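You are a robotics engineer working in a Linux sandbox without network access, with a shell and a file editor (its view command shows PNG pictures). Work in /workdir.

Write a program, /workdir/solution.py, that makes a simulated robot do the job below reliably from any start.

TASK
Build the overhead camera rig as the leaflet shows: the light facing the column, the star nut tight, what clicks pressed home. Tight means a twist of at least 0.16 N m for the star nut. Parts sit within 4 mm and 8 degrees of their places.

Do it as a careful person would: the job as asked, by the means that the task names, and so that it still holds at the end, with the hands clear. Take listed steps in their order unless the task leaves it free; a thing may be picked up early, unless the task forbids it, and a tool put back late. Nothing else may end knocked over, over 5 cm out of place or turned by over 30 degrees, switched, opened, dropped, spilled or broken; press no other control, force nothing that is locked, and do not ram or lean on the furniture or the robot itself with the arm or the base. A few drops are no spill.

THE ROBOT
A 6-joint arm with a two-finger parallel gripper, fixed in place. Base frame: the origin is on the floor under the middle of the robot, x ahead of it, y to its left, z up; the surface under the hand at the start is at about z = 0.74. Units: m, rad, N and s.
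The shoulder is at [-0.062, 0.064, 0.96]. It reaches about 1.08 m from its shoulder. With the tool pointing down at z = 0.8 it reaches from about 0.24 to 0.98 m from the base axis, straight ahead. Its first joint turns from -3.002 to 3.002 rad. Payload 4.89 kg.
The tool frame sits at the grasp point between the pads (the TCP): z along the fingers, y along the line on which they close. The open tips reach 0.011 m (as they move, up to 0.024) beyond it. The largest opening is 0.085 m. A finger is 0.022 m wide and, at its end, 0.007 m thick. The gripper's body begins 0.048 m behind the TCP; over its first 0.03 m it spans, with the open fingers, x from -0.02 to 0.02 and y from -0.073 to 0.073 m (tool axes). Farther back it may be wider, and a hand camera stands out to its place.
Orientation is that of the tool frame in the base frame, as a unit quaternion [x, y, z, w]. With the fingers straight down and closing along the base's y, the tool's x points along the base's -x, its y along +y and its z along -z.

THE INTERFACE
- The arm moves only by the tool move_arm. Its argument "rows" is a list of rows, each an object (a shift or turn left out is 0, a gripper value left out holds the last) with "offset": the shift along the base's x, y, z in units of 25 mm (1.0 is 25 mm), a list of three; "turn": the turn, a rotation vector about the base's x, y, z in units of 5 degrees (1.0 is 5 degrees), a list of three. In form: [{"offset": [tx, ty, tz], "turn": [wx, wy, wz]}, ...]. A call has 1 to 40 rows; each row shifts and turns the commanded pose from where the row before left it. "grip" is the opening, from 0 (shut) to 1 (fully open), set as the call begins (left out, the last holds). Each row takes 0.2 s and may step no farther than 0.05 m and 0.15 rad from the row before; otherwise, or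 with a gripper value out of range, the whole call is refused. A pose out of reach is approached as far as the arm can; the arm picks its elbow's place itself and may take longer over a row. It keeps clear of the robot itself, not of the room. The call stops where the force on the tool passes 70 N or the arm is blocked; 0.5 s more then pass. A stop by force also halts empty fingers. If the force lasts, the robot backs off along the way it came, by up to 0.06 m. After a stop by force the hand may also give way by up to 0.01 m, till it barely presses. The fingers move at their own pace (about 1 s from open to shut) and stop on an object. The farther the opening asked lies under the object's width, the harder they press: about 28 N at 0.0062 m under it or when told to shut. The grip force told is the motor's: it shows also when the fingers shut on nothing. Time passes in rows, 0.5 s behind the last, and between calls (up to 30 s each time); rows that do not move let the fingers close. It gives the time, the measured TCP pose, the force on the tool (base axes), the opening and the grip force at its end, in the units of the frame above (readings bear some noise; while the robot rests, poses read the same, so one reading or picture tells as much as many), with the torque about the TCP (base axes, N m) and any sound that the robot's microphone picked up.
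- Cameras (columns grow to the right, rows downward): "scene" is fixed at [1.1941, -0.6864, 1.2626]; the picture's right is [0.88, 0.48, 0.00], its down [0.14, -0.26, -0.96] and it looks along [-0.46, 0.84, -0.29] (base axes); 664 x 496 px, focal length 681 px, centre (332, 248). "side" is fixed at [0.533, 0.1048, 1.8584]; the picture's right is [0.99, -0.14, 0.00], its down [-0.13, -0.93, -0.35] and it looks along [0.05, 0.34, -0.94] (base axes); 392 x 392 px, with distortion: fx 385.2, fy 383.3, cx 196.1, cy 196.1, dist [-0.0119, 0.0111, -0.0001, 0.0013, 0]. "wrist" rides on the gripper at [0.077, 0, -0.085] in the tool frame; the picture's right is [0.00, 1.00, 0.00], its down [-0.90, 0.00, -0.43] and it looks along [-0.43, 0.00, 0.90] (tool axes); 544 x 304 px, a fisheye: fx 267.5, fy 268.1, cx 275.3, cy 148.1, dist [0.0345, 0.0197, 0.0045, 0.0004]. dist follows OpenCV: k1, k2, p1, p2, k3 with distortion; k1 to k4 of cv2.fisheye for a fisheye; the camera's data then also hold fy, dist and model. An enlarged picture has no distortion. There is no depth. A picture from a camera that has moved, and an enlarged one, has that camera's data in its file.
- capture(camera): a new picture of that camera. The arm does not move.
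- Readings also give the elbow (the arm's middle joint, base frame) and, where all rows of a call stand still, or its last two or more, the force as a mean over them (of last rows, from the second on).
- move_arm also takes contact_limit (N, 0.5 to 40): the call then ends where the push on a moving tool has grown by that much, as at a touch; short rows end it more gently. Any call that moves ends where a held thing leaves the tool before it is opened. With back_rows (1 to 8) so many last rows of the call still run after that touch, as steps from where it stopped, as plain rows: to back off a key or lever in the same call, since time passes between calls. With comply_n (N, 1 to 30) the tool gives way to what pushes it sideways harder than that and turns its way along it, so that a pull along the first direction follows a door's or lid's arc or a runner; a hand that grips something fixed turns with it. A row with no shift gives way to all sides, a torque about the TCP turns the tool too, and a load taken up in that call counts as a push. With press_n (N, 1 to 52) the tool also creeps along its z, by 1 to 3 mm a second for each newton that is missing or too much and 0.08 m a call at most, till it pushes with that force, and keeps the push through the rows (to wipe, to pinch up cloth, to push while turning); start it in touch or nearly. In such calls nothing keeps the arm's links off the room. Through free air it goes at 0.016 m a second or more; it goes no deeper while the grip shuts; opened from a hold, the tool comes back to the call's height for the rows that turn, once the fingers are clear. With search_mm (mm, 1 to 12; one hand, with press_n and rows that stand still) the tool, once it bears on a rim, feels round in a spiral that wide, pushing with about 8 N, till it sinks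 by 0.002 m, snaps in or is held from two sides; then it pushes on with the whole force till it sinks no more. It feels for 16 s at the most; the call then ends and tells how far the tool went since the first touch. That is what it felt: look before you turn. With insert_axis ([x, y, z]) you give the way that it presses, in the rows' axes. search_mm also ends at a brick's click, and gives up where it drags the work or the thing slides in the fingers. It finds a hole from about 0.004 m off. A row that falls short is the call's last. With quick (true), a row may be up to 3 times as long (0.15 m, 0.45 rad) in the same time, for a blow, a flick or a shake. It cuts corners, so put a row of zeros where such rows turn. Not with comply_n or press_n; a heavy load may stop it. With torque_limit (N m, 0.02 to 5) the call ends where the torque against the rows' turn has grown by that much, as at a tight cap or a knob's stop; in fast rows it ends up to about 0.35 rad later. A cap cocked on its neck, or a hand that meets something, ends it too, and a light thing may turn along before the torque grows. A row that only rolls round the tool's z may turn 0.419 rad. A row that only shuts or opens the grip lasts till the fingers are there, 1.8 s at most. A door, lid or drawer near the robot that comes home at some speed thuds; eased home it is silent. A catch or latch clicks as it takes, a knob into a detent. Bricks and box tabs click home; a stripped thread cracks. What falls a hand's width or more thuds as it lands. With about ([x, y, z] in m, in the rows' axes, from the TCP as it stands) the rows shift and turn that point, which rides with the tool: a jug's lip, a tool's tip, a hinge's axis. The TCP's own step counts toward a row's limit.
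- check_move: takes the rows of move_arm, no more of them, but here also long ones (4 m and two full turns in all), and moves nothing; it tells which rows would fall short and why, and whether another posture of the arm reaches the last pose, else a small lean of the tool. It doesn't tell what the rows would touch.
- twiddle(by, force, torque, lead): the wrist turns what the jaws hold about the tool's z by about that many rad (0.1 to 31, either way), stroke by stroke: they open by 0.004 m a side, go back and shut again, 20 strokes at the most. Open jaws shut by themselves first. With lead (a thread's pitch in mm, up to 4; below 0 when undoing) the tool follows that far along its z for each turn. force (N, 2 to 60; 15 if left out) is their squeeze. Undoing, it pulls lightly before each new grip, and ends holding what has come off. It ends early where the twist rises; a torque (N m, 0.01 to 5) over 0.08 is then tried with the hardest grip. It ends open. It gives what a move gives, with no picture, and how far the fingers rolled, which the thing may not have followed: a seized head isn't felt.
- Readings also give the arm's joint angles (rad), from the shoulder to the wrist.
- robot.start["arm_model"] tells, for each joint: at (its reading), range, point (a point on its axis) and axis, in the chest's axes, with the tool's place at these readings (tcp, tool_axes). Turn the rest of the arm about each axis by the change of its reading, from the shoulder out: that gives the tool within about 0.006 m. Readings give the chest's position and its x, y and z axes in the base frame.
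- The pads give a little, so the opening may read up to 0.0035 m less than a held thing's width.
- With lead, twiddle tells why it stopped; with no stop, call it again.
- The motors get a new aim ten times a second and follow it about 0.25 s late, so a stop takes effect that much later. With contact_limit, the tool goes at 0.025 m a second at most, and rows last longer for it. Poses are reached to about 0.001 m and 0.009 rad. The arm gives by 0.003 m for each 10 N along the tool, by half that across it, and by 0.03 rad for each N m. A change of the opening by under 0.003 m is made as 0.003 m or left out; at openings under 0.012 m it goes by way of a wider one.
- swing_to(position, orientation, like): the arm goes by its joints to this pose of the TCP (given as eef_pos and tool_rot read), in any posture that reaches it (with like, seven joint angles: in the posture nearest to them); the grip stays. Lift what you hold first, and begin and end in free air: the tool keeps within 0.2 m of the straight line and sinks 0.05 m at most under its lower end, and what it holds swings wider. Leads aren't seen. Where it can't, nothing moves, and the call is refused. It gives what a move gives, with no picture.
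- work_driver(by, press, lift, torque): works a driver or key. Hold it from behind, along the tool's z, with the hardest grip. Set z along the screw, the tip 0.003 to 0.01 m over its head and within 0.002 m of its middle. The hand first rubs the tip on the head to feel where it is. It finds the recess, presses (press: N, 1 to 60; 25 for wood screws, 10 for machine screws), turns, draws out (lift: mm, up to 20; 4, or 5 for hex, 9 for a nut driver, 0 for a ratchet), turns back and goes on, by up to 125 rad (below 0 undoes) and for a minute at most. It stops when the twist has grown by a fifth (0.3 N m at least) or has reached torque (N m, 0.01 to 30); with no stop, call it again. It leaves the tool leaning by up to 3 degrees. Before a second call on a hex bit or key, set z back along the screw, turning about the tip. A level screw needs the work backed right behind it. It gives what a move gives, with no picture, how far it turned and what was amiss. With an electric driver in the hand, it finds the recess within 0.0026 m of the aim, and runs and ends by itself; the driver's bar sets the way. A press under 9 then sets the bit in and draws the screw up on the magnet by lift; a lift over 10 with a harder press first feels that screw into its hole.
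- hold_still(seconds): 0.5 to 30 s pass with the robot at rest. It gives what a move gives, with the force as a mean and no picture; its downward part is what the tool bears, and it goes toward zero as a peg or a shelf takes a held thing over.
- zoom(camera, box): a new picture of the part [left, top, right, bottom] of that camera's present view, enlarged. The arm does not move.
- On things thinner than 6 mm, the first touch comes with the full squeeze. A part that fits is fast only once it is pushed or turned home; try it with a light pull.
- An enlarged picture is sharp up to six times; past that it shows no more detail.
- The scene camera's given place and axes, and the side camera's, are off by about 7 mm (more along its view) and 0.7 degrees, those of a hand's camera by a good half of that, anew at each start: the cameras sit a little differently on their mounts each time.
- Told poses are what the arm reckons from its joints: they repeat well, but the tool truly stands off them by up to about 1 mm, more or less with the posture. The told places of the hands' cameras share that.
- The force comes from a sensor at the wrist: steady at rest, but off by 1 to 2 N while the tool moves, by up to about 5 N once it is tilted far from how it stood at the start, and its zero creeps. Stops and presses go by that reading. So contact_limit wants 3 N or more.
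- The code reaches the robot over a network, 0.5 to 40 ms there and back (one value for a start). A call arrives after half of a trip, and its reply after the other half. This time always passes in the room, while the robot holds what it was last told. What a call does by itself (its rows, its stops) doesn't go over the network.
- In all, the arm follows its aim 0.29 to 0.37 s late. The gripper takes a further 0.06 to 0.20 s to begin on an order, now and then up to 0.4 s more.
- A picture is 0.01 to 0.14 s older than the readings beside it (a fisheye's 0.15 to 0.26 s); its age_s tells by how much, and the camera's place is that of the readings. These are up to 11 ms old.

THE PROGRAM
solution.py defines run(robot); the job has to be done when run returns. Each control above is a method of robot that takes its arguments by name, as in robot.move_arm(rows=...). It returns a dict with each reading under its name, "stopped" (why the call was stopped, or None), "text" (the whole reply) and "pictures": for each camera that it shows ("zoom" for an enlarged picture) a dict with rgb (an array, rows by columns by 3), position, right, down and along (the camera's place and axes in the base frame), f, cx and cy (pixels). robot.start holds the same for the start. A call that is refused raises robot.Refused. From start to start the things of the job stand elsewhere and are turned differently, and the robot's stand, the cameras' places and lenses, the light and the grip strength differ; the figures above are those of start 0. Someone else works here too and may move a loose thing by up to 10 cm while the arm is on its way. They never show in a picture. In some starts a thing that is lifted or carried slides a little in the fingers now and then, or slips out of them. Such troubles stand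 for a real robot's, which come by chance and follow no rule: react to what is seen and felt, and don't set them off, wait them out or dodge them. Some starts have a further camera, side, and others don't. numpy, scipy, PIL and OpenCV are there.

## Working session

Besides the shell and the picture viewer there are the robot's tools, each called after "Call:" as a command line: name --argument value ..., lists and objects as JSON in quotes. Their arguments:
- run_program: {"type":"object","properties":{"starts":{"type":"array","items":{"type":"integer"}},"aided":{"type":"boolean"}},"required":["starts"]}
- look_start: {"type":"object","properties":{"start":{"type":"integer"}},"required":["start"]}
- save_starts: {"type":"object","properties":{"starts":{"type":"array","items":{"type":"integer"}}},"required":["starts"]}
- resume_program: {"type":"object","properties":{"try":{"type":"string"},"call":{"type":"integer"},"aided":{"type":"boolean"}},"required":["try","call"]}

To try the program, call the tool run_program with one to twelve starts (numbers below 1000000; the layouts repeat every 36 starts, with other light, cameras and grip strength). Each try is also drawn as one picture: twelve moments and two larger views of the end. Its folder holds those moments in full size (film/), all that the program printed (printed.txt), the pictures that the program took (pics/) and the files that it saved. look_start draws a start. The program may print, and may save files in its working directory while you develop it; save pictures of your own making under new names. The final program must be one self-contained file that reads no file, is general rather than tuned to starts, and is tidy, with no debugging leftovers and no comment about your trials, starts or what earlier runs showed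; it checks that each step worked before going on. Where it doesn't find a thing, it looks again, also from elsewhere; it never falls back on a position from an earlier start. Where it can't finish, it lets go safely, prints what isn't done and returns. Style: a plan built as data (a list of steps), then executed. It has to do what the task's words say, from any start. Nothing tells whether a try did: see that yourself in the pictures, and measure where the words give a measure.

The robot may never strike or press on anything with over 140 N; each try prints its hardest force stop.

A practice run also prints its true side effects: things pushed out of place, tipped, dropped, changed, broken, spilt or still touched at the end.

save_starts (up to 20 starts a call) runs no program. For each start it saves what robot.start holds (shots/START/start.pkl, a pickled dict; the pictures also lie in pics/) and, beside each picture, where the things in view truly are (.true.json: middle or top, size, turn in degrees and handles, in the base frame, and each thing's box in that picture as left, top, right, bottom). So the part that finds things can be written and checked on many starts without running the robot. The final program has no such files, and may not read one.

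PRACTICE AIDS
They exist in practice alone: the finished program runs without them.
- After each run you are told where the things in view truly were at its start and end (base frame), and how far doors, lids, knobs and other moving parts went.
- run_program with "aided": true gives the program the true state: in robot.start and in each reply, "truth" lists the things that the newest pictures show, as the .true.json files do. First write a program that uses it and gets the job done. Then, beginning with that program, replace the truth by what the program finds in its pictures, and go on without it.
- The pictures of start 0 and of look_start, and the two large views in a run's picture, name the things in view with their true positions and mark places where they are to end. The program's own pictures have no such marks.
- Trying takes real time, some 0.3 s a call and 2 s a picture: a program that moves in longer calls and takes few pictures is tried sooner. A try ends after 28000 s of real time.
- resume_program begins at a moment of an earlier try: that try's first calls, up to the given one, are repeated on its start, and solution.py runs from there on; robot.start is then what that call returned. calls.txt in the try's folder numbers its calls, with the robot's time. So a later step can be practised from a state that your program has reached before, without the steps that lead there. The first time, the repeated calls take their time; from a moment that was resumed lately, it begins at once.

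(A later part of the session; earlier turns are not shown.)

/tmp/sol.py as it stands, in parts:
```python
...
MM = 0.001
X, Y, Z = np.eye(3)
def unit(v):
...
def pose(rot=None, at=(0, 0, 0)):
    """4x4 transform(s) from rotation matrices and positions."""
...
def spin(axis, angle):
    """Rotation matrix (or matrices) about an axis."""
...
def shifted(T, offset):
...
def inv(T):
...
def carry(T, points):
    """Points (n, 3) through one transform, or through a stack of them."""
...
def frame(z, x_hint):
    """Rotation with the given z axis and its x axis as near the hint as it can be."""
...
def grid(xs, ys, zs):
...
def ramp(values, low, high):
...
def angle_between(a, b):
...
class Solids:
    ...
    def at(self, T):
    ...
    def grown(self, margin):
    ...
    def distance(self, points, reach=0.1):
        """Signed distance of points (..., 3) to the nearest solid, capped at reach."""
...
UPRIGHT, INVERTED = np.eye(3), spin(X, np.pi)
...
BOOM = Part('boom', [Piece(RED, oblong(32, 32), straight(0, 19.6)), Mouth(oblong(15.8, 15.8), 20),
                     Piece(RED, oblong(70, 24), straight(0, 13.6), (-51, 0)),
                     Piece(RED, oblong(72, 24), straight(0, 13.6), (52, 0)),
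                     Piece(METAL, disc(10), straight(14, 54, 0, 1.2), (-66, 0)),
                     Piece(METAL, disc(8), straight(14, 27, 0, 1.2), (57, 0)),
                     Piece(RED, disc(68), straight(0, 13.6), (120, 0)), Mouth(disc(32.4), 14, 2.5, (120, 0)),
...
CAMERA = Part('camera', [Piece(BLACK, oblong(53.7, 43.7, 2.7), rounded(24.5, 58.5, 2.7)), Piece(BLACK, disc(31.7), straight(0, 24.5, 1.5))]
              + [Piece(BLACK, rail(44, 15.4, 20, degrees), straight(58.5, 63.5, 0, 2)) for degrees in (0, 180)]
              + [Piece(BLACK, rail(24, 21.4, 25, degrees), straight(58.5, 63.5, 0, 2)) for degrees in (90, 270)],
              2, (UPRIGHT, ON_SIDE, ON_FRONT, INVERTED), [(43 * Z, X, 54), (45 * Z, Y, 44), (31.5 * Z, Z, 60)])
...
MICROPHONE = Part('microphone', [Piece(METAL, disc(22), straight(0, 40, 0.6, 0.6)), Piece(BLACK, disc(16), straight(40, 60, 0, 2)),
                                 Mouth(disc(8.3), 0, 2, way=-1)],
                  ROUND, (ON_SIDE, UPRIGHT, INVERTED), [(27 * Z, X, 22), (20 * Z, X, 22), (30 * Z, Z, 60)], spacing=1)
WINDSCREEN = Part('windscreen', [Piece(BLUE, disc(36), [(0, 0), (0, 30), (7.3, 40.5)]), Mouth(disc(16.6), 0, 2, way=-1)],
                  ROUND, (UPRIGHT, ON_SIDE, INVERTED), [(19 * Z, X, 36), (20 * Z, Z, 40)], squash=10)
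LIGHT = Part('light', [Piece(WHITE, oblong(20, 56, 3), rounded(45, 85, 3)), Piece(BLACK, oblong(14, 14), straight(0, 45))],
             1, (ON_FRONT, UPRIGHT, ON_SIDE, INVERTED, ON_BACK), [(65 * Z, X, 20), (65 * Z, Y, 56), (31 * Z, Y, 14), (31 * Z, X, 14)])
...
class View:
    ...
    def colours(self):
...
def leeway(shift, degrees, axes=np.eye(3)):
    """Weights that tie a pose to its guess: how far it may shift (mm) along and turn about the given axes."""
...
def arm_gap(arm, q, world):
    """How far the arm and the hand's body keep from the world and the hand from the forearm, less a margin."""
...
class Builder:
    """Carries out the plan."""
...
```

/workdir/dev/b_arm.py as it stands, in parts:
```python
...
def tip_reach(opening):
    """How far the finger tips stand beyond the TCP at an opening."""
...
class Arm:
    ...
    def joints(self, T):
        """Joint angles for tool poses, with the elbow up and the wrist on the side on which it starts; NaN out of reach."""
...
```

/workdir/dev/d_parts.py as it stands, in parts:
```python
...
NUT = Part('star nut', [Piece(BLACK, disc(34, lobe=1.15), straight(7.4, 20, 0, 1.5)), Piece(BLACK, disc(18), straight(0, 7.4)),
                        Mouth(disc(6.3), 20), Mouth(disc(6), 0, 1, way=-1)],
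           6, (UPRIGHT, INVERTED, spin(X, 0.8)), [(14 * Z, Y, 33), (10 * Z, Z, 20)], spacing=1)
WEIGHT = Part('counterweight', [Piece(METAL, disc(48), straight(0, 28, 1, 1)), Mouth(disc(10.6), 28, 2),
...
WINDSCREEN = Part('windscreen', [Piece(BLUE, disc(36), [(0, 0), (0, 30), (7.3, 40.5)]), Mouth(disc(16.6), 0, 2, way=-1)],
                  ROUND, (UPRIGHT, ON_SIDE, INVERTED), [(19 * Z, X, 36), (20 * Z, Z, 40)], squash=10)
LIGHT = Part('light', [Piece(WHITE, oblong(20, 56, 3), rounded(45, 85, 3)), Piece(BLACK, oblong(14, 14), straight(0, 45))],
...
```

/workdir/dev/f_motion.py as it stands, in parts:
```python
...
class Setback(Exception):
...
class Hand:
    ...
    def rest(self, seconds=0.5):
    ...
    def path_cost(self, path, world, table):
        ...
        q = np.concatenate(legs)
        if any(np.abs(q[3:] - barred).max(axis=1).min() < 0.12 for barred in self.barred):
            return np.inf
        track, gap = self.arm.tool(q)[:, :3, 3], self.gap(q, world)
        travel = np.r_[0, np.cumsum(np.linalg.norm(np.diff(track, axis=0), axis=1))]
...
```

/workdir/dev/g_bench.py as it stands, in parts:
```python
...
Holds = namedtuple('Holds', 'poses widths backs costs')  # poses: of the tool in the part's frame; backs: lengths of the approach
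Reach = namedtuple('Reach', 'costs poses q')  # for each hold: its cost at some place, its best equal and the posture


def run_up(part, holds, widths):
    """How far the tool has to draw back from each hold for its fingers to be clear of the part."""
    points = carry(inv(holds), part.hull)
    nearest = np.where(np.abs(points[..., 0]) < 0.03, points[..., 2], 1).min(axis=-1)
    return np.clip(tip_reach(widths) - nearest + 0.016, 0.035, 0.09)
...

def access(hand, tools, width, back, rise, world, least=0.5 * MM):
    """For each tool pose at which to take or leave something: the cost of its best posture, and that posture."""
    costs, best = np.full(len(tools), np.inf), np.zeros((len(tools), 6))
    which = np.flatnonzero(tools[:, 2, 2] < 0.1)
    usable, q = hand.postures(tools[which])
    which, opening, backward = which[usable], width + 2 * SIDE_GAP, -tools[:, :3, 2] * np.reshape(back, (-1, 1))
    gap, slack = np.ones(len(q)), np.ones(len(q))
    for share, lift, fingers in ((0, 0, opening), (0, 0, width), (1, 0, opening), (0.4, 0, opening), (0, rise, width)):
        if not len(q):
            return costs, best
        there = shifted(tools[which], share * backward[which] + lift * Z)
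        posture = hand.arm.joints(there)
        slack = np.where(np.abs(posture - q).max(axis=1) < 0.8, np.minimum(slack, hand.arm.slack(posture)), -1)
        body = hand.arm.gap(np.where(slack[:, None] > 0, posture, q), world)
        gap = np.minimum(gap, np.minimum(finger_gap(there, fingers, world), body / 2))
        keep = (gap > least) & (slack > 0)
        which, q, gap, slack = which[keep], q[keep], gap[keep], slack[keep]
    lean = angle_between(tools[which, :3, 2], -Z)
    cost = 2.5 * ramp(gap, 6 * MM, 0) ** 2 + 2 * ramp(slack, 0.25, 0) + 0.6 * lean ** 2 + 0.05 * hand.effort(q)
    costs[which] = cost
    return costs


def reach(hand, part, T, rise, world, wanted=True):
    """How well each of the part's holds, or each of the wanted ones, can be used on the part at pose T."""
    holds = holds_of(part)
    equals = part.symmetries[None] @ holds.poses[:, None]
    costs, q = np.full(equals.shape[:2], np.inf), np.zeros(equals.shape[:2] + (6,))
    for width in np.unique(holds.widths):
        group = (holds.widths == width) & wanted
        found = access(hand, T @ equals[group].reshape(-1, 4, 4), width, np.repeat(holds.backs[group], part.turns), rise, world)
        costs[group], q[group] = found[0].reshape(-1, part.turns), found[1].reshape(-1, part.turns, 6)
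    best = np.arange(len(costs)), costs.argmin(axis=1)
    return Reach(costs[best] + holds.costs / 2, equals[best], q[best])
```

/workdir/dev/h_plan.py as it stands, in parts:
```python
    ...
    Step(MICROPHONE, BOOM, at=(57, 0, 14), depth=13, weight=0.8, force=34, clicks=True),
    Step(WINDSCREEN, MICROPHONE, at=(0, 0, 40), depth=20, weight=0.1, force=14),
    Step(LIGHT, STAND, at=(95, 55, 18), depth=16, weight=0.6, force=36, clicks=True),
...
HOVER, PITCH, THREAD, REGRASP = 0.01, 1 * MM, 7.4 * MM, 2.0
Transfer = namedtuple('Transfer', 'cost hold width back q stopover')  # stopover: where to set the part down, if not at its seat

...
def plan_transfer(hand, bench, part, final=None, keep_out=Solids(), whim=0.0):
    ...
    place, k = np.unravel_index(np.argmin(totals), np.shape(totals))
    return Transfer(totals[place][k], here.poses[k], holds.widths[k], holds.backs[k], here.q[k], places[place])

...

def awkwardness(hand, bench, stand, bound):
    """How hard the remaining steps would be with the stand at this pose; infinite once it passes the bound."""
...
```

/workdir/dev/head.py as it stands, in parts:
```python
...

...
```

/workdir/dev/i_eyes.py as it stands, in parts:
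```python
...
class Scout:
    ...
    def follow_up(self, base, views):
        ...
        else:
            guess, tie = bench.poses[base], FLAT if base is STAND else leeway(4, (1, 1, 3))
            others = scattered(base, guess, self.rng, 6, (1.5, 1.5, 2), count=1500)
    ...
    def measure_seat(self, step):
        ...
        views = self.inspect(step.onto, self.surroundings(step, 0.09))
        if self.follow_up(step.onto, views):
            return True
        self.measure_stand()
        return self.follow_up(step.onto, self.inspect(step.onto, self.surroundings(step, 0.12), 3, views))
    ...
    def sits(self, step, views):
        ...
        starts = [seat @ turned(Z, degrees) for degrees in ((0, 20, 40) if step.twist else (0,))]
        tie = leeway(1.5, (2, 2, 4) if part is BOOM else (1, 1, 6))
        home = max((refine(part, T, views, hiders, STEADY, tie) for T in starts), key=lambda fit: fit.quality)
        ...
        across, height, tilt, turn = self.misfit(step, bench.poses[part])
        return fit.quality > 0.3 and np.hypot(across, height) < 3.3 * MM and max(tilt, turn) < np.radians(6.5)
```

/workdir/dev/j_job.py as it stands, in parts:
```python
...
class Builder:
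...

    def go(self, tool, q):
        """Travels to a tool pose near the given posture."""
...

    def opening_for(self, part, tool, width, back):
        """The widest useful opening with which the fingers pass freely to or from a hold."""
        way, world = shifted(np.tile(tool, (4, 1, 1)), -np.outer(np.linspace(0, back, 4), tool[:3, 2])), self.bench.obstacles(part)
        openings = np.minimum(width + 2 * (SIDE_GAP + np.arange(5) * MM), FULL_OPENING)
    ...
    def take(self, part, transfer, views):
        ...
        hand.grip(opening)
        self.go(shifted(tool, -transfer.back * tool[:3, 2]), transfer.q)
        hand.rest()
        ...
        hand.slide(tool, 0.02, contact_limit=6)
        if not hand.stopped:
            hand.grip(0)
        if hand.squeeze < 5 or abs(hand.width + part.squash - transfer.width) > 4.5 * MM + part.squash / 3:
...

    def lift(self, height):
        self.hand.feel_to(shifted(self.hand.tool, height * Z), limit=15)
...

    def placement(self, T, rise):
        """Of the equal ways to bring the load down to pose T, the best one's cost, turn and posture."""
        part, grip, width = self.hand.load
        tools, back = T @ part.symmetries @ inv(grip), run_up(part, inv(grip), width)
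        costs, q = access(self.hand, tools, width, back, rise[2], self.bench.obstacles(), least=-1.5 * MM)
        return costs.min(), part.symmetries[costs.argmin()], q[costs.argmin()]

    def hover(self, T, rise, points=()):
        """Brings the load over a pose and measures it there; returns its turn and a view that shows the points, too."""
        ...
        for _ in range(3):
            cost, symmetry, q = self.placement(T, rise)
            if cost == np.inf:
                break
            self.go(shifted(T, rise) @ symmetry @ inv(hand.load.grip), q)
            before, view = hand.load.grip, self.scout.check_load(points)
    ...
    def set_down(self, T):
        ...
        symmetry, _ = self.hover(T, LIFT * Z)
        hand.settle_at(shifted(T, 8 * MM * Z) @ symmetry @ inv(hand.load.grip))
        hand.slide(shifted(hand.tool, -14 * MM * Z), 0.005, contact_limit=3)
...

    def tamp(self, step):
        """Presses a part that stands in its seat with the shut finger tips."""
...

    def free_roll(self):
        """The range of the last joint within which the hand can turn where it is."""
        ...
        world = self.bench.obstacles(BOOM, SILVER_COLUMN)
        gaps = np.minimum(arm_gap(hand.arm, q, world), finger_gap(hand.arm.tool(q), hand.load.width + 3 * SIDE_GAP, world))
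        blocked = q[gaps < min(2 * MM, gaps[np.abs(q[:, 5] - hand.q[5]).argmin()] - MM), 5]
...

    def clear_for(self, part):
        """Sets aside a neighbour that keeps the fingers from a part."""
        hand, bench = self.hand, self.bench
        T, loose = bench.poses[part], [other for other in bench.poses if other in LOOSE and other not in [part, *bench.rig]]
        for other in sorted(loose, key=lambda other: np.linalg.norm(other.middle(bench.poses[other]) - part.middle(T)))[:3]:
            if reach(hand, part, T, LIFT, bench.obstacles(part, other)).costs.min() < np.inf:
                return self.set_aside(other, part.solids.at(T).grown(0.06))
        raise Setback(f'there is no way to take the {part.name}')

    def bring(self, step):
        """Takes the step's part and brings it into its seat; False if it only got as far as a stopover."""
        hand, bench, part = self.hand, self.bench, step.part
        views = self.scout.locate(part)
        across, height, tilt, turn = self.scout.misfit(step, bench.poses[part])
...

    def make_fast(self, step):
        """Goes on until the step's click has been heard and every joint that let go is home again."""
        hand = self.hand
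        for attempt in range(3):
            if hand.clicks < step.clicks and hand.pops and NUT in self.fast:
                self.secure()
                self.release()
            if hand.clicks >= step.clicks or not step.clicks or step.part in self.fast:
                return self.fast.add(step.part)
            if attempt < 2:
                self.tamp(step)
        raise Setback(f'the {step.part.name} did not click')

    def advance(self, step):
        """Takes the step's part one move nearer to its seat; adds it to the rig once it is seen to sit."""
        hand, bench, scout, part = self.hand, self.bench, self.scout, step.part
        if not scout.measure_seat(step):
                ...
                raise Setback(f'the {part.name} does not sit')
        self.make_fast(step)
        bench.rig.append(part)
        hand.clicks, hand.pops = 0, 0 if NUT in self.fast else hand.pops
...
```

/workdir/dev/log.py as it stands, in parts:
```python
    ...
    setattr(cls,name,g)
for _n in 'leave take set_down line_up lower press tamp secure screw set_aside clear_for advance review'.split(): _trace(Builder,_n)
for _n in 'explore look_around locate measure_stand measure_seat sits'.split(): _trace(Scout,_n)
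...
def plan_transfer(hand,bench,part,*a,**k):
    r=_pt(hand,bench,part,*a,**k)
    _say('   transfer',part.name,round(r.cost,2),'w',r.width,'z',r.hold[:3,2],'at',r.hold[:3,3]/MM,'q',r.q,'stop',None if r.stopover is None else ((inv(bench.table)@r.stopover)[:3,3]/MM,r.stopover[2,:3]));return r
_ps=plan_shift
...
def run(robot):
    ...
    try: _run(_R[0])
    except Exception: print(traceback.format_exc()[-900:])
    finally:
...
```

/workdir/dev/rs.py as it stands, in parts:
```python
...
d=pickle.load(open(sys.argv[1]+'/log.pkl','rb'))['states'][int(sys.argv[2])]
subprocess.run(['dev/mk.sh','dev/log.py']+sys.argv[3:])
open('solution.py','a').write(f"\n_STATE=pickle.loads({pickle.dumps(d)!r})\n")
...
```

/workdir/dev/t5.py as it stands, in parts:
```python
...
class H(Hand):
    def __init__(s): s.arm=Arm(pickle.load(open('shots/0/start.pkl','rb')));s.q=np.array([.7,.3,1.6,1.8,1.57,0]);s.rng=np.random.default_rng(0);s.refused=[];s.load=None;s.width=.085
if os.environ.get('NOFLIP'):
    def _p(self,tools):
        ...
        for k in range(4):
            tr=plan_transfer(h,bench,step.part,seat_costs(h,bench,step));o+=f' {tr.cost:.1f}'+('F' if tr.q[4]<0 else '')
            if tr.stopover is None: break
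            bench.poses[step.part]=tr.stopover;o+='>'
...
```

```bash
cd /workdir; python3 - <<'EOF'
def sub(f,a,b,n=1):
    s=open(f).read(); assert s.count(a)>=1,(f,a); assert n!=1 or s.count(a)==1,(f,a,s.count(a)); open(f,'w').write(s.replace(a,b))
def between(f,a,b,new):
    s=open(f).read();i=s.index(a);j=s.index(b,i) if b else len(s);open(f,'w').write(s[:i]+new+s[j:])
F,G,H,I,J,D=['dev/'+x for x in('f_motion.py','g_bench.py','h_plan.py','i_eyes.py','j_job.py','d_parts.py')]
sub(F,"""        if any(np.abs(q[3:] - barred).max(axis=1).min() < 0.12 for barred in self.barred):
            return np.inf
""","""        for barred in self.barred:
            off = np.abs(q - barred).max(axis=1)
            if off.min() < min(0.12, 0.9 * off[0]):
                return np.inf
""")
between(G,"Reach = namedtuple(","\n\n\ndef run_up","Reach = namedtuple('Reach', 'costs poses')  # for each hold: its cost at some place, and the best of its equals")
between(G,"def access(hand",None,'''def access(hand, tools, width, back, rise, world, least=0.5 * MM):
    """The cost of each tool pose at which to take or leave something, with room to draw back open and to rise shut."""
    costs, which = np.full(len(tools), np.inf), np.flatnonzero(tools[:, 2, 2] < 0.1)
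    usable, q = hand.postures(tools[which])
    which, opening, backward = which[usable], width + 2 * SIDE_GAP, -tools[:, :3, 2] * np.reshape(back, (-1, 1))
    gap, slack = np.ones(len(q)), np.ones(len(q))
    for share, lift, fingers in ((0, 0, opening), (0, 0, width), (1, 0, opening), (0.4, 0, opening), (0, rise, width)):
        if not len(q):
            return costs
        there = shifted(tools[which], share * backward[which] + lift * Z)
        posture = hand.arm.joints(there)
        slack = np.where(np.abs(posture - q).max(axis=1) < 0.8, np.minimum(slack, hand.arm.slack(posture)), -1)
        body = hand.arm.gap(np.where(slack[:, None] > 0, posture, q), world)
        gap = np.minimum(gap, np.minimum(finger_gap(there, fingers, world), body / 2))
        keep = (gap > least) & (slack > 0)
        which, q, gap, slack = which[keep], q[keep], gap[keep], slack[keep]
    lean = angle_between(tools[which, :3, 2], -Z)
    costs[which] = 2.5 * ramp(gap, 6 * MM, 0) ** 2 + 2 * ramp(slack, 0.25, 0) + 0.6 * lean ** 2 + 0.05 * hand.effort(q)
    return costs


def reach(hand, part, T, rise, world):
    """How well each of the part's holds can be used on the part at pose T."""
    holds = holds_of(part)
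    equals = part.symmetries[None] @ holds.poses[:, None]
    costs = np.full(equals.shape[:2], np.inf)
    for width in np.unique(holds.widths):
        group = holds.widths == width
        tools, backs = T @ equals[group].reshape(-1, 4, 4), np.repeat(holds.backs[group], part.turns)
        costs[group] = access(hand, tools, width, backs, rise, world).reshape(-1, part.turns)
    best = np.arange(len(costs)), costs.argmin(axis=1)
    return Reach(costs[best] + holds.costs / 2, equals[best])


def fingertips_on(spot, leans):
    """Tool poses, leaning by these degrees, in which the lowest edge of the shut finger tips lies on a spot."""
    heading, lean, roll = np.radians(grid(np.arange(0, 360, 30), leans, np.arange(0, 360, 90))).T
    rot = spin(Z, heading) @ spin(Y, np.pi - lean) @ spin(Z, roll)
    edge = unit(-rot[:, 2] * (1, 1, 0)) * (10 * MM, 6 * MM, 0) + tip_reach(0) * Z
    return pose(rot, spot - np.einsum('nij,nj->ni', rot, edge))
''')
sub(H,"'cost hold width back q stopover'","'cost hold width back stopover'")
sub(H,", here.q[k], ",", ",2)
sub(H,"depth=20, weight=0.1, force=14)","depth=20, weight=0.1, force=6)")
sub(H,'''def awkwardness(''','''def plan_drag(hand, bench, part):
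    """How to draw a part with the finger tips to where it can be taken: the tool's pose on it, and the shift."""
    T, world = bench.poses[part], bench.obstacles(part)
    hull, middle, options = carry(T, part.hull), part.middle(T), []
    for shift in np.concatenate([spin(Z, np.arange(12) * np.pi / 6)[..., 0] * length for length in (0.04, 0.07)]):
        gaps = world.distance(hull + 3 * MM * Z + np.linspace(0, shift, 8)[:, None]).min(axis=1)
        if gaps.min() > min(gaps[0], 0) - MM and carry(inv(bench.table), hull + shift)[:, 1].min() > -0.29:
            costs = np.sort(reach(hand, part, shifted(T, shift), LIFT, world).costs)
            options.append((np.minimum(costs[:8], 8).mean() + 10 * np.linalg.norm(shift), shift))
    tops = carry(T, part.skin[part.normals @ T[2, :3] > 0.85])
    tops = tops[np.argsort(np.linalg.norm((tops - middle)[:, :2], axis=1))][:60:4]
    for _, shift in sorted(options, key=lambda option: option[0])[:4] if len(tops) else ():
        tools = np.concatenate([fingertips_on(top, [0, 15, 30, 45]) for top in tops])
        costs = (access(hand, shifted(tools, 7 * MM * Z), 0, 0, LIFT, bench.obstacles())
                 + access(hand, shifted(tools, shift + 7 * MM * Z), 0, 0, LIFT, world)
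                 + 150 * np.repeat(np.linalg.norm((tops - middle)[:, :2], axis=1), len(tools) // len(tops)))
        if costs.min() < np.inf:
            return tools[costs.argmin()], shift
    raise Setback(f'there is no way to take the {part.name}')


def awkwardness(''')
sub(D,"squash=10","squash=5")
sub(D,"[(14 * Z, Y, 33), (10 * Z, Z, 20)]","[(14 * Z, Y, 33), (10 * Z, Z, 20), (14 * Z, X, 34)]")

between(J,"    def go(self","    def opening_for",'''    def go(self, tool):
        """Travels to a tool pose."""
        goal = self.hand.arm.joints(tool)
        if self.hand.arm.slack(goal) < -0.03 or not self.hand.travel(goal, self.bench.obstacles(), self.bench.table):
            raise Setback('there is no free way')

''')
sub(J,"tool[:3, 2]), transfer.q)","tool[:3, 2]))")
between(J,"        if not hand.stopped:\n            hand.grip(0)","    def lift(",'''        if hand.stopped or not self.clasp(part, transfer.width):
            hand.grip(opening)
            hand.withdraw(transfer.back)
            raise Setback(f'the fingers did not get hold of the {part.name}')
        hand.load = Load(part, inv(hand.tool) @ bench.poses.pop(part), transfer.width if part.squash else hand.width)

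    def clasp(self, part, width):
        """Shuts the fingers on a part of this width, lightly on a soft one; True if they hold it."""
        hand = self.hand
        if not part.squash:
            hand.grip(0)
            return hand.squeeze > 5 and abs(hand.width - width) < 4.5 * MM
        for _ in range(3):
            if hand.cradle(width - part.squash) and hand.squeeze > 1.5:
                return True
            hand.grip(width + 2 * SIDE_GAP)
        return False

''')
between(J,"    def placement(","    def hover(",'''    def placement(self, T, rise):
        """Of the equal ways to bring the load down to pose T, the best one's cost and turn."""
        part, grip, width = self.hand.load
        tools, back = T @ part.symmetries @ inv(grip), run_up(part, inv(grip), width)
        costs = access(self.hand, tools, width, back, rise[2], self.bench.obstacles(), least=-1.5 * MM)
        return costs.min(), part.symmetries[costs.argmin()]

''')
sub(J,"cost, symmetry, q = self.placement","cost, symmetry = self.placement")
sub(J,"@ inv(hand.load.grip), q)","@ inv(hand.load.grip))")
between(J,"    def tamp(self","    def free_roll",'''    def touch(self, tool):
        """Feels the shut finger tips down onto something at a tool pose."""
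        self.hand.grip(0)
        self.go(shifted(tool, LIFT * Z))
        self.hand.slide(shifted(tool, -4 * MM * Z), 0.01, contact_limit=4)

    def tamp(self, step):
        """Presses a part that stands in its seat with the shut finger tips."""
        hand, bench, before = self.hand, self.bench, self.hand.clicks
        top = carry(bench.poses[step.part], step.part.corners[:, 2].max() * Z[None])
        tools = fingertips_on(top, [0, 15, 30])
        costs = access(hand, tools, 0, 0, LIFT, bench.obstacles(step.part)) + 3 * angle_between(tools[:, :3, 2], -Z)
        if costs.min() == np.inf:
            raise Setback(f'there is no way to press on the {step.part.name}')
        self.touch(tools[costs.argmin()])
        hand.push(self.way_in(step), step.force, lambda: hand.clicks > before)
        hand.slide(shifted(hand.tool, LIFT * Z), 0.05)

    def drag(self, part):
        """Draws a part that the fingers cannot get around to a freer place."""
        hand, bench = self.hand, self.bench
        tool, shift = plan_drag(hand, bench, part)
        self.touch(tool)
        force = 6 + 2 * STEP_FOR[part].weight
        hand.bear(-Z, force)
        hand.slide(shifted(hand.tool, shift), 0.02, press_n=force, insert_axis=(-Z).tolist())
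        hand.bear(-Z, 1, rows=8)
        hand.slide(shifted(hand.tool, LIFT * Z), 0.05)
        bench.poses[part] = shifted(bench.poses[part], 0.6 * shift)

    def secure(self):
        """Tries the column with a light pull at the nut; if a joint of it has let go, sets it upright and presses it home."""
        hand, bench, nut = self.hand, self.bench, STEP_FOR[NUT]
        weight = sum(step.weight for step in PLAN if step.part in bench.rig or bench.at_seat(step.part))
        for _ in range(5):
            if not hand.load:
                views = self.scout.view_seat(nut)
                self.scout.sits(nut, views)
                self.take(NUT, plan_hold(hand, bench, NUT), views)
            if hand.tug(weight + LIGHT_PULL):
                hand.pops = 0
                return
            held = hand.tool @ hand.load.grip
            hand.settle_at(pose(frame(Z, held[:3, 0]), (*bench.seat(PLAN[0])[:2, 3], held[2, 3])) @ inv(hand.load.grip))
            if not self.press(nut):
                self.release()
                self.tamp(nut)
        raise Setback('the column does not hold')

''')
sub(J,"arm_gap(hand.arm, q, world)","hand.arm.gap(q, world)")
between(J,"    def clear_for(","    def bring(",'''    def clear_for(self, part):
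        """Sets aside a neighbour that keeps the fingers from a part; if none does, draws the part out."""
        hand, bench, T = self.hand, self.bench, self.bench.poses[part]
        loose = [other for other in bench.poses if other in LOOSE and other not in [part, *bench.rig]]
        loose.sort(key=lambda other: part.solids.at(T).distance(carry(bench.poses[other], other.hull), 0.3).min())
        now = reach(hand, part, T, LIFT, bench.obstacles(part)).costs.min()
        for other in loose[:3]:
            if reach(hand, part, T, LIFT, bench.obstacles(part, other)).costs.min() < min(now - 1, 3):
                if reach(hand, other, bench.poses[other], LIFT, bench.obstacles(other)).costs.min() < np.inf:
                    return self.set_aside(other, part.solids.at(T).grown(0.06))
        self.drag(part)

''')
between(J,"    def make_fast(","    def advance(",'''    def make_fast(self, step):
        """Goes on until the step's click has been heard and every joint that let go is home again; True if that took work."""
        hand, worked = self.hand, False
        for attempt in range(3):
            if hand.clicks < step.clicks and hand.pops and NUT in self.fast:
                self.secure()
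                self.release()
                worked = True
            if hand.clicks >= step.clicks or not step.clicks or step.part in self.fast:
                self.fast.add(step.part)
                return worked or attempt > 0
            if attempt < 2:
                self.tamp(step)
        raise Setback(f'the {step.part.name} did not click')

''')
sub(J,"""        self.make_fast(step)
""","""        if self.make_fast(step) and not scout.sits(step, scout.view_seat(step)):
            raise Setback(f'the {part.name} does not sit any more')
""")
sub(I,"leeway(4, (1, 1, 3))","leeway((4, 4, 0.7), (1, 1, 3))")
sub(I,"""        self.follow_up(step.onto, views)
        seat, hiders = bench.seat(step), bench.hiders(part)
""","""        doubt = 1 if self.follow_up(step.onto, views) else 2.5
        seat, hiders = bench.seat(step), bench.hiders(part)
""")
sub(I,"tie = leeway(1.5, (2, 2, 4)","tie = leeway((1.5 * doubt, 1.5 * doubt, 1.5), (2, 2, 4)")
sub(I,"np.hypot(across, height) < 3.3 * MM","np.hypot(across / doubt, height) < 3.3 * MM")
sub('dev/log.py',",'q',r.q","")
sub('dev/log.py',"'leave take","'drag leave take")
sub('dev/t5.py',"+('F' if tr.q[4]<0 else '')","")
sub('dev/t5.py',"s.refused=[]","s.barred=[]")
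between('dev/t5.py',"if os.environ.get('NOFLIP')","PART=","")
sub('dev/t5.py',"            if tr.stopover is None: break","""            if tr.cost==np.inf:
                try: tool,sh=plan_drag(h,bench,step.part);o+=f' DRAG{(table[:3,:3].T@sh/MM)[:2].round()} lean{np.degrees(angle_between(tool[:3,2],-Z)):.0f}';bench.poses[step.part]=shifted(bench.poses[step.part],sh);continue
                except Setback: o+=' NODRAG'
            if tr.stopover is None: break""")
EOF
python3 dev/t5.py runs/010_start{1,16,48,7}
```

```text
1 shift [0. 0.] -14 [] bla 0.2 sil 0.2 boo inf DRAG[-39. -10.] lean45 inf DRAG[-39. -10.] lean30 inf DRAG[-39.  10.] lean30 inf DRAG[-39. -10.] lean30 sta 0.7 cou 0.5 cam inf DRAG[ 68. -18.] lean45 4.1> 1.3 bat 1.9 mic 2.8 win 0.5 lig 3.8 9s
16 bla 0.1 sil 0.2 boo 1.5 sta inf DRAG[-39.  10.] lean45 inf DRAG[ 39. -10.] lean45 inf DRAG[-39.  10.] lean45 inf DRAG[ 39. -10.] lean45 cou 0.9 cam 0.4 bat 1.8 mic 8.8> 2.8 win inf DRAG[-28. -28.] lean45 2.1 lig inf DRAG[28. 28.] lean30 inf DRAG[ 49. -50.] lean30 10.3> 4.8 23s
48 bla 0.2 sil 0.4 boo 1.8 sta 7.5> 0.9 cou 1.5 cam 0.7 bat 3.2 mic inf DRAG[-68.  18.] lean30 10.9> 3.0 win 1.0 lig 18.3> 13.8> 8.0> 5.8 22s
7 shift [  0. -60.] 0 [] bla 0.3 sil 0.2 boo 2.2 sta 5.6> 0.8 cou 1.6 cam 3.8> 1.3 bat 2.7 mic 3.4 win 0.2 lig 8.5> 4.2 18s
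```

```bash
cd /workdir; cat > dev/top.py <<'EOF'
from lib import *
def top(bench,scale=1100,extra=()):
    W,Hh=int(1.1*scale),int(.42*scale);im=np.full((Hh,W,3),235,'u1')
    px=lambda P:np.c_[(P[:,0]+.55)*scale,(.05-P[:,1])*scale].astype(np.int32)
    cv2.rectangle(im,*map(tuple,px(np.array([[-.485,.02],[.485,-.32]])).tolist()),(150,100,60),-1)
    col={BLACK:(20,20,20),SLATE:(90,100,110),METAL:(190,190,190),WHITE:(255,255,255),RED:(200,30,30),BLUE:(40,80,220),YELLOW:(240,200,20),PINE:(220,180,110)}
    items=[]
    for p,T in bench.poses.items():
        for S,h,r in zip(p.solids.poses,p.solids.halves,p.solids.rounds):
            a=np.linspace(0,6.28,24);c=np.r_[np.c_[np.cos(a),np.sin(a),a*0+1],np.c_[np.cos(a),np.sin(a),a*0-1]] if r else grid([-1,1],[-1,1],[-1,1])
            P=carry(inv(bench.table)@T@S,c*h);k=p.colours[np.linalg.norm(p.skin-S[:3,3],axis=1).argmin()];items.append((P[:,2].max(),cv2.convexHull(px(P)),col[k]))
    for z,h,c in sorted(items,key=lambda x:x[0]): cv2.fillConvexPoly(im,h,c);cv2.polylines(im,[h],True,(0,0,0))
    return im
if __name__=='__main__':
    from t5 import load
    Image.fromarray(np.vstack([top(load(d),900) for d in sys.argv[1:]])).save('/tmp/m.png')
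EOF
python3 dev/top.py runs/010_start{1,16,48}
```

```text
(no output)
```

View /tmp/m.png

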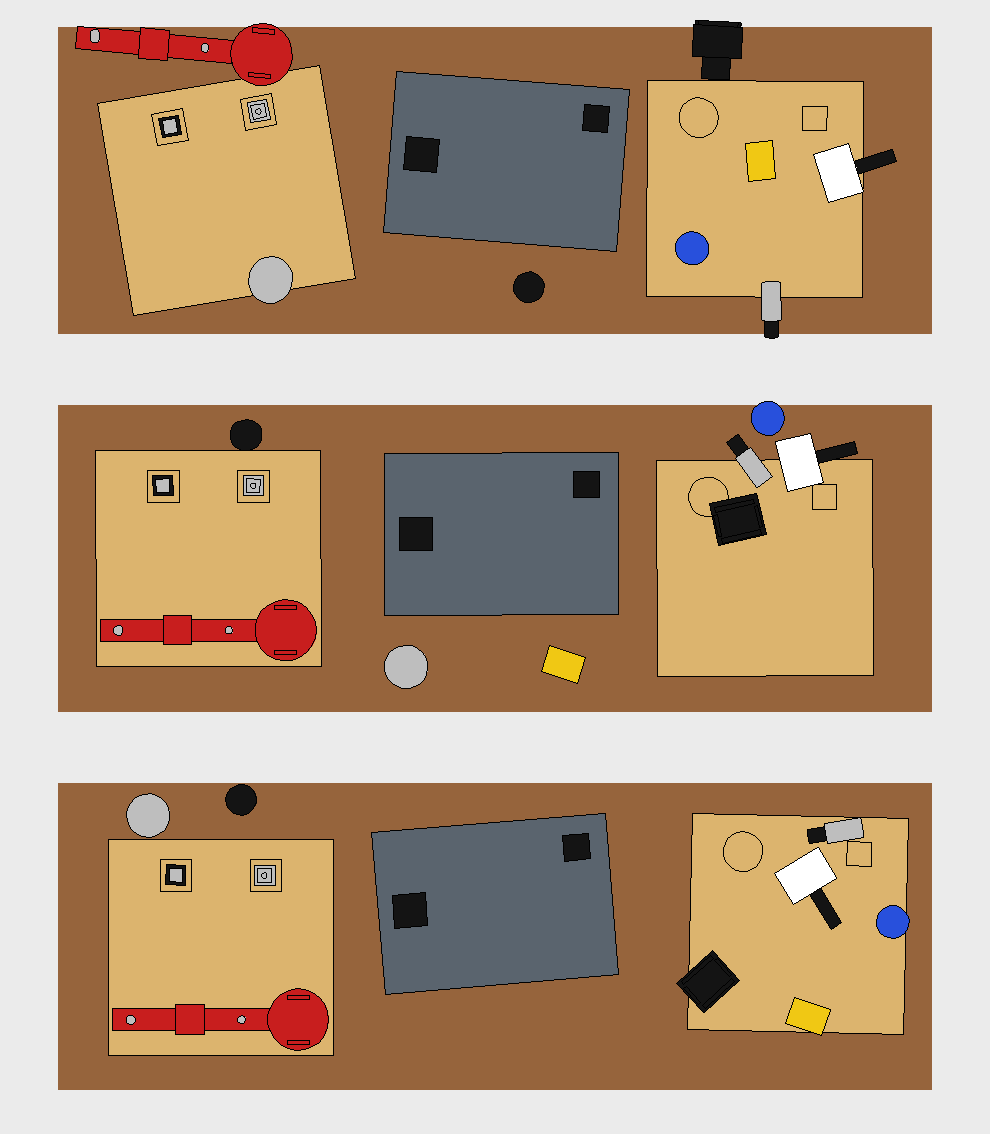

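```bash
cd /workdir; cat > dev/q.py <<'EOF'
from t5 import *
h=H()
def why(bench,part):
    T=bench.poses[part];holds=holds_of(part);world=bench.obstacles(part)
    eq=(part.symmetries[None]@holds.poses[:,None]).reshape(-1,4,4);w=np.repeat(holds.widths,part.turns);back=np.repeat(holds.backs,part.turns)
    tools=T@eq;ok=tools[:,2,2]<.1;tools,w,back=tools[ok],w[ok],back[ok];q=h.arm.joints(tools);sl=h.arm.slack(q);ok=sl>0;tools,w,back,q=tools[ok],w[ok],back[ok],q[ok]
    fg=np.array([finger_gap(t,x+6*MM,world) for t,x in zip(tools,w)]);fw=np.array([finger_gap(t,x+6*MM,bench.room(4*MM)) for t,x in zip(tools,w)]);bg=h.arm.gap(q,world)
    fb=np.array([finger_gap(shifted(t,-b*t[:3,2]),x+6*MM,world) for t,x,b in zip(tools,w,back)])
    s=np.minimum(np.minimum(fg,bg/2),fb)
    print(part.name,(inv(bench.table)@T)[:3,3]/MM,len(s))
    for k in np.argsort(-s)[:4]:
        t=inv(bench.table)@tools[k];print('  w%.0f finger %.1f (room %.1f) back %.1f body %.1f'%(w[k]*1e3,fg[k]*1e3,fw[k]*1e3,fb[k]*1e3,bg[k]*1e3),'z',t[:3,2],'y',t[:3,1])
for d,parts in (('1',[BOOM,CAMERA]),('16',[NUT,WINDSCREEN,LIGHT]),('48',[MICROPHONE])):
    b=load('runs/010_start'+d)
    for step in PLAN:
        if step.part in parts: why(b,step.part)
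        b.poses[step.part]=b.seat(step);b.rig.append(step.part)
for d in sorted(glob.glob('runs/010_start*')):
    b=load(d);print(d[14:],max((round(carry(inv(b.table)@T,p.hull)[:,1].max()*1e3),p.name) for p,T in b.poses.items()),end='; ')
EOF
python3 dev/q.py
```

```text
Traceback (most recent call last):
  File "/workdir/dev/q.py", line 16, in <module>
    if step.part in parts: why(b,step.part)
                           ~~~^^^^^^^^^^^^^
  File "/workdir/dev/q.py", line 7, in why
    fg=np.array([finger_gap(t,x+6*MM,world) for t,x in zip(tools,w)]);fw=np.array([finger_gap(t,x+6*MM,bench.room(4*MM)) for t,x in zip(tools,w)]);bg=h.arm.gap(q,world)
                                                                                                                                                      ~~~~~~~~~^^^^^^^^^
  File "/workdir/dev/b_arm.py", line 96, in gap
    gaps = world.distance(centres, 0.11) - np.r_[[r for _, r in chain], HAND_BALLS[:, 3]]
           ~~~~~~~~~~~~~~^^^^^^^^^^^^^^^
  File "/workdir/dev/c_shape.py", line 28, in distance
    low, high = flat.min(axis=0) - reach, flat.max(axis=0) + reach
                ~~~~~~~~^^^^^^^^
ValueError: zero-size array to reduction operation minimum which has no identity
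```

```bash
cd /workdir; sed -i 's/low, high = flat.min(axis=0) - reach, flat.max(axis=0) + reach/low, high = flat.min(axis=0, initial=np.inf) - reach, flat.max(axis=0, initial=-np.inf) + reach/' dev/c_shape.py; cat >> dev/q.py <<'EOF'
b=load('runs/010_start1');print();print(b.table,b.poses[BOOM],h.arm.base);hs=holds_of(BOOM);print(np.unique(hs.widths,return_counts=True));print(np.unique(hs.poses[:,:3,2].round(2),axis=0).tolist())
EOF
python3 dev/q.py
```

```text
boom [-378.84   -0.37    2.52] 0
camera [245.25 -37.73  22.37] 72
  w54 finger 1.5 (room 1.5) back 39.6 body -6.3 z [ 0.05  0.7  -0.72] y [-1.    0.05 -0.02]
  w54 finger -1.3 (room -1.3) back 39.6 body -6.8 z [ 0.05  0.7  -0.72] y [-1.    0.05 -0.02]
  w54 finger -4.0 (room -4.0) back 39.6 body -6.5 z [ 0.05  0.7  -0.72] y [-1.    0.05 -0.02]
  w54 finger -7.5 (room -7.5) back 39.6 body -6.0 z [ 0.05  0.7  -0.72] y [-1.    0.05 -0.02]
star nut [-276.95  -22.47    6.04] 332
  w34 finger 5.6 (room 7.3) back 16.4 body 18.2 z [ 0.08  0.75 -0.66] y [ 1.   -0.07  0.04]
  w34 finger 4.7 (room 4.7) back 15.7 body 16.7 z [ 0.08  0.75 -0.66] y [ 1.   -0.07  0.04]
  w34 finger 2.0 (room 2.0) back 15.7 body 15.3 z [ 0.08  0.75 -0.66] y [ 1.   -0.07  0.04]
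  w34 finger 6.4 (room 9.2) back 25.8 body 3.7 z [ 0.07  0.55 -0.83] y [-1.    0.07 -0.04]
windscreen [303.19   4.19  -0.72] 810
  w36 finger -0.3 (room -0.3) back 9.9 body 3.6 z [-0.02  0.46 -0.89] y [-1.   -0.05 -0.01]
  w36 finger -1.4 (room -1.4) back 11.8 body 15.9 z [-0.03  0.67 -0.74] y [-1.   -0.05 -0.01]
  w36 finger -1.4 (room -1.4) back 11.8 body 1.9 z [-0.03  0.67 -0.74] y [1.   0.05 0.01]
  w36 finger -2.1 (room -2.1) back 9.9 body 1.8 z [-0.02  0.46 -0.89] y [-1.   -0.05 -0.01]
light [401.17 -27.57  17.1 ] 170
  w56 finger 2.7 (room 3.0) back 9.4 body -4.2 z [ 0.68  0.17 -0.71] y [ 0.24 -0.97  0.01]
  w56 finger 2.7 (room 3.0) back 9.4 body -4.2 z [ 0.68  0.17 -0.71] y [-0.24  0.97 -0.01]
  w56 finger -0.2 (room 2.4) back 9.4 body -5.1 z [ 0.68  0.17 -0.71] y [-0.24  0.97 -0.01]
  w56 finger -0.2 (room 2.4) back 9.4 body -5.1 z [ 0.68  0.17 -0.71] y [ 0.24 -0.97  0.01]
microphone [407.64 -29.65  19.95] 1478
  w60 finger 1.0 (room 13.1) back 14.8 body 29.3 z [-0.03  0.37 -0.93] y [-0.99 -0.17 -0.04]
  w60 finger 0.1 (room 9.4) back 11.1 body 26.0 z [-0.03  0.37 -0.93] y [-0.99 -0.17 -0.04]
  w60 finger 4.3 (room 15.3) back 19.9 body -0.1 z [ 0.02  0.13 -0.99] y [-0.99 -0.17 -0.04]
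  w60 finger 2.2 (room 11.3) back 16.2 body -0.6 z [ 0.02  0.13 -0.99] y [-0.99 -0.17 -0.04]
1 (27, 'camera'); 13 (-3, 'star nut'); 14 (-8, 'boom'); 15 (7, 'light'); 16 (24, 'windscreen'); 17 (21, 'camera'); 18 (1, 'counterweight'); 2 (2, 'counterweight'); 3 (18, 'windscreen'); 48 (18, 'star nut'); 5 (-7, 'star nut'); 7 (-4, 'star nut'); 
[[ 0.71  0.71  0.    0.77]
 [-0.71  0.71  0.    0.61]
 [ 0.   -0.    1.    0.74]
 [ 0.    0.    0.    1.  ]] [[ 0.64  0.76  0.08  0.5 ]
 [-0.77  0.63  0.09  0.87]
 [ 0.02 -0.12  0.99  0.74]
 [ 0.    0.    0.    1.  ]] [ 0.06 -0.    0.96]
(array([0.02, 0.03]), array([ 99, 106]))
[[-0.71, 0.0, -0.71], [-0.71, 0.0, 0.71], [-0.5, 0.0, -0.87], [-0.5, 0.0, 0.87], [-0.26, 0.0, -0.97], [-0.26, 0.0, 0.97], [0.0, 0.0, -1.0], [-0.0, 0.0, 1.0], [0.26, 0.0, -0.97], [0.26, 0.0, 0.97], [0.5, 0.0, -0.87], [0.5, 0.0, 0.87], [0.71, 0.0, -0.71], [0.71, 0.0, 0.71], [0.87, 0.0, 0.5]]
```

```bash
cd /workdir; cat > dev/x1.py <<'EOF'
def _exp(b,step):
    hand,bench=b.hand,b.bench;out=[]
    hand.grip(0)
    for x,z in ((-0.3,.07),(0.3,.07),(0.3,.16),(-.1,.08)):
        rot=bench.table[:3,:3]@spin(X,np.radians(65))@INVERTED@spin(Z,np.radians([90,-90]))
        tools=pose(rot,carry(bench.table,np.array([[x,-0.03,z]])));w,q=hand.postures(tools)
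        g=hand.gap(q,bench.obstacles()) if len(q) else []
        if not len(q) or max(g)<.003: out.append('-');continue
        try:
            b.go(tools[w[np.argmax(g)]]);t0=hand.tool
            hand.slide(shifted(hand.tool,bench.table[:3,1]*.05),.008,contact_limit=3);hand.rest()
            tip=carry(inv(bench.table)@hand.tool,grid([-.011,.011],[-.007,.007],[.024]))
            out.append(f'{x},{z}: {tip[:,1].max()*1e3:.1f} F{hand.wrench[0]@bench.table[:3,1]:.1f} {bool(hand.stopped)}');hand.slide(t0)
        except Setback as e: out.append(str(e))
    print(out);raise SystemExit
Builder.advance=_exp
EOF
sed -i 's/    except Exception: print(traceback/    except SystemExit: pass\n    except Exception: print(traceback/' dev/log.py; python3 dev/rs.py runs/027_start1 1 dev/x1.py
```

```text
2287 solution.py
call 38 ['stand']
```

Call:
resume_program --try "027_start1" --call 38

```text
start 1: the program ran to its end; ended at 65 s after 8 calls; force stops 0; side effects: none; picture: runs/031_start1/film.png
truly, at the start (base frame, m): slate stand middle [0.686, 0.507, 0.762], turned -50.0 degrees; red boom middle [0.523, 0.852, 0.771], turned -50.0 degrees; counterweight middle [0.406, 0.599, 0.762], turned 92.0 degrees; small camera middle [0.938, 0.429, 0.762], turned -48.0 degrees; black column middle [0.449, 0.799, 0.806], turned -35.0 degrees; silver column middle [0.53, 0.741, 0.798], turned -35.0 degrees; star nut middle [0.605, 0.391, 0.75], turned -150.0 degrees; battery pack middle [0.886, 0.308, 0.759], turned 51.0 degrees; microphone middle [0.777, 0.182, 0.755], turned -135.0 degrees; foam windscreen middle [0.763, 0.293, 0.768], turned 59.0 degrees; video light middle [0.956, 0.227, 0.758], turned -29.0 degrees
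truly, at the end (base frame, m): slate stand middle [0.686, 0.507, 0.762], turned -50.0 degrees; red boom middle [0.523, 0.852, 0.771], turned -50.0 degrees; counterweight middle [0.406, 0.599, 0.762], turned 92.0 degrees; small camera middle [0.938, 0.429, 0.762], turned -48.0 degrees; black column middle [0.449, 0.799, 0.806], turned -35.0 degrees; silver column middle [0.53, 0.741, 0.798], turned -35.0 degrees; star nut middle [0.605, 0.391, 0.75], turned -150.0 degrees; battery pack middle [0.886, 0.308, 0.759], turned 51.0 degrees; microphone middle [0.777, 0.182, 0.755], turned -135.0 degrees; foam windscreen middle [0.763, 0.293, 0.768], turned 59.0 degrees; video light middle [0.956, 0.227, 0.758], turned -29.0 degrees; camera board middle [0.86, 0.291, 0.748], turned -45.0 degrees; leaflet middle [0.77, 0.609, 1.05], turned -45.0 degrees; chilli oil bottle middle [1.075, -0.033, 0.806], turned -45.0 degrees
['-', '-', '0.3,0.16: 27.0 F-3.6 False', '-']
cpu 1
```

```bash
cd /workdir; cat > dev/q.py <<'EOF'
from lib import *
for s in (0,1,2,3,5,6,7,12):
    T=pickle.load(open(f'runs/027_start{s}/log.pkl','rb'))['table'];t={}
    for f in glob.glob(f'shots/{s}/pics/*.true.json'):
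        for x in json.load(open(f))['things']: t[x['name']]=x
    L=t['leaflet'];print(s,carry(inv(T),np.array([L['centre']]))[0]/MM,(np.degrees(np.arctan2(T[1,0],T[0,0]))-L['yaw']).round(2),L['size'])
EOF
python3 dev/q.py
```

```text
Traceback (most recent call last):
  File "/workdir/dev/q.py", line 6, in <module>
    L=t['leaflet'];print(s,carry(inv(T),np.array([L['centre']]))[0]/MM,(np.degrees(np.arctan2(T[1,0],T[0,0]))-L['yaw']).round(2),L['size'])
      ~^^^^^^^^^^^
KeyError: 'leaflet'
```

```bash
cd /workdir; cat > dev/q.py <<'EOF'
from lib import *
for s in (0,1,2,3,5,6,7,12):
    T=pickle.load(open(f'runs/027_start{s}/log.pkl','rb'))['table'];t={}
    for f in glob.glob(f'shots/{s}/pics/*.true.json'):
        for x in json.load(open(f))['things']: t[x['name']]=x
    print(s,T[:2,3].round(4)*1000,np.degrees(np.arctan2(T[1,0],T[0,0])).round(2),[(n,carry(inv(T),np.array([x['centre']]))[0]/MM,x['yaw']) for n,x in t.items() if 'leaf' in n or 'bottle' in n][:2])
EOF
python3 dev/q.py
cat > dev/x1.py <<'EOF'
def _exp(b,step):
    hand,bench=b.hand,b.bench;out=[]
    hand.grip(0)
    for x,z in ((-0.33,.12),(0.33,.12),(0,.08)):
        rot=np.concatenate([bench.table[:3,:3]@spin(X,np.radians(l))@INVERTED@spin(Z,np.radians([0,90,180,-90])) for l in(45,55,65,75)])
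        tools=pose(rot,carry(bench.table,np.array([[x,-0.025,z]])));w,q=hand.postures(tools)
        g=np.minimum(hand.gap(q,bench.obstacles()),hand.arm.gap(hand.arm.joints(shifted(tools[w],bench.table[:3,1]*.04)),bench.obstacles())) if len(q) else []
        g=np.nan_to_num(g,nan=-1)
        if not len(q) or max(g)<.003: out.append('-');continue
        try:
            b.go(tools[w[np.argmax(g)]]);t0=hand.tool
            hand.slide(shifted(hand.tool,bench.table[:3,1]*.045),.008,contact_limit=3);st=hand.stopped;hand.rest()
            tip=carry(inv(bench.table)@hand.tool,grid([-.011,.011],[-.007,.007],[.024]))
            out.append(f'{x},{z}: {tip[:,1].max()*1e3:.1f} F{hand.wrench[0]@bench.table[:3,1]:.1f} {bool(st)}');hand.slide(t0)
        except Setback as e: out.append(str(e))
    print(out);raise SystemExit
Builder.advance=_exp
EOF
python3 dev/rs.py runs/027_start12 1 dev/x1.py
```

```text
0 [734.8 573.8] -44.93 []
1 [768.9 606.7] -44.98 []
2 [625.9 536.8] -44.95 [('leaflet', array([  0.64,   2.27, 310.  ]), -45.0)]
3 [663.  575.1] -44.91 [('leaflet', array([  2.23,  -0.76, 310.  ]), -45.0)]
5 [734.2 501.9] -45.07 []
6 [696.8 608.9] -44.93 [('leaflet', array([  1.44,   1.64, 310.  ]), -45.0)]
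7 [627.9 678.8] -44.97 [('lemon oil bottle', array([ 669.43, -321.81,   66.  ]), -45.0), ('chilli oil bottle', array([ 669.47, -236.95,   66.  ]), -45.0)]
12 [ 430.9 -592. ] -134.99 []
2288 solution.py
call 42 ['stand']
```

Call:
resume_program --try "027_start12" --call 42

```text
start 12: the program ran to its end; ended at 83 s after 16 calls; force stops 0; side effects: none; picture: runs/032_start12/film.png
truly, at the start (base frame, m): slate stand middle [0.351, -0.512, 0.762], turned -130.0 degrees; red boom middle [0.476, -0.205, 0.775], turned -135.0 degrees; counterweight middle [0.693, -0.308, 0.754], turned -3.0 degrees; small camera middle [0.122, -0.618, 0.779], turned 87.0 degrees; black column middle [0.624, -0.283, 0.806], turned -135.0 degrees; silver column middle [0.554, -0.354, 0.798], turned -135.0 degrees; star nut middle [0.633, -0.394, 0.75], turned 59.0 degrees; battery pack middle [0.016, -0.669, 0.759], turned 26.0 degrees; microphone middle [0.139, -0.835, 0.759], turned 67.0 degrees; foam windscreen middle [0.025, -0.81, 0.768], turned 148.0 degrees; video light middle [0.107, -0.772, 0.758], turned 158.0 degrees; column board middle [0.533, -0.262, 0.748], turned -135.0 degrees; gas cartridge middle [0.618, 0.184, 0.774], turned -135.0 degrees; cartridge rest middle [0.621, 0.181, 0.748], turned -135.0 degrees
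truly, at the end (base frame, m): slate stand middle [0.351, -0.512, 0.762], turned -130.0 degrees; red boom middle [0.476, -0.205, 0.775], turned -135.0 degrees; counterweight middle [0.693, -0.308, 0.754], turned -3.0 degrees; small camera middle [0.122, -0.618, 0.779], turned 87.0 degrees; black column middle [0.624, -0.283, 0.806], turned -135.0 degrees; silver column middle [0.554, -0.354, 0.798], turned -135.0 degrees; star nut middle [0.633, -0.394, 0.75], turned 59.0 degrees; battery pack middle [0.016, -0.669, 0.759], turned 26.0 degrees; microphone middle [0.139, -0.835, 0.759], turned 67.0 degrees; foam windscreen middle [0.025, -0.81, 0.768], turned 148.0 degrees; video light middle [0.107, -0.772, 0.758], turned 158.0 degrees; camera board middle [0.097, -0.735, 0.748], turned -136.0 degrees; leaflet middle [0.432, -0.593, 1.05], turned -135.0 degrees; chilli oil bottle middle [-0.209, -0.898, 0.806], turned -135.0 degrees
['-0.33,0.12: 26.7 F-1.3 True', '0.33,0.12: 28.4 F-1.5 True', '-']
cpu 1
```

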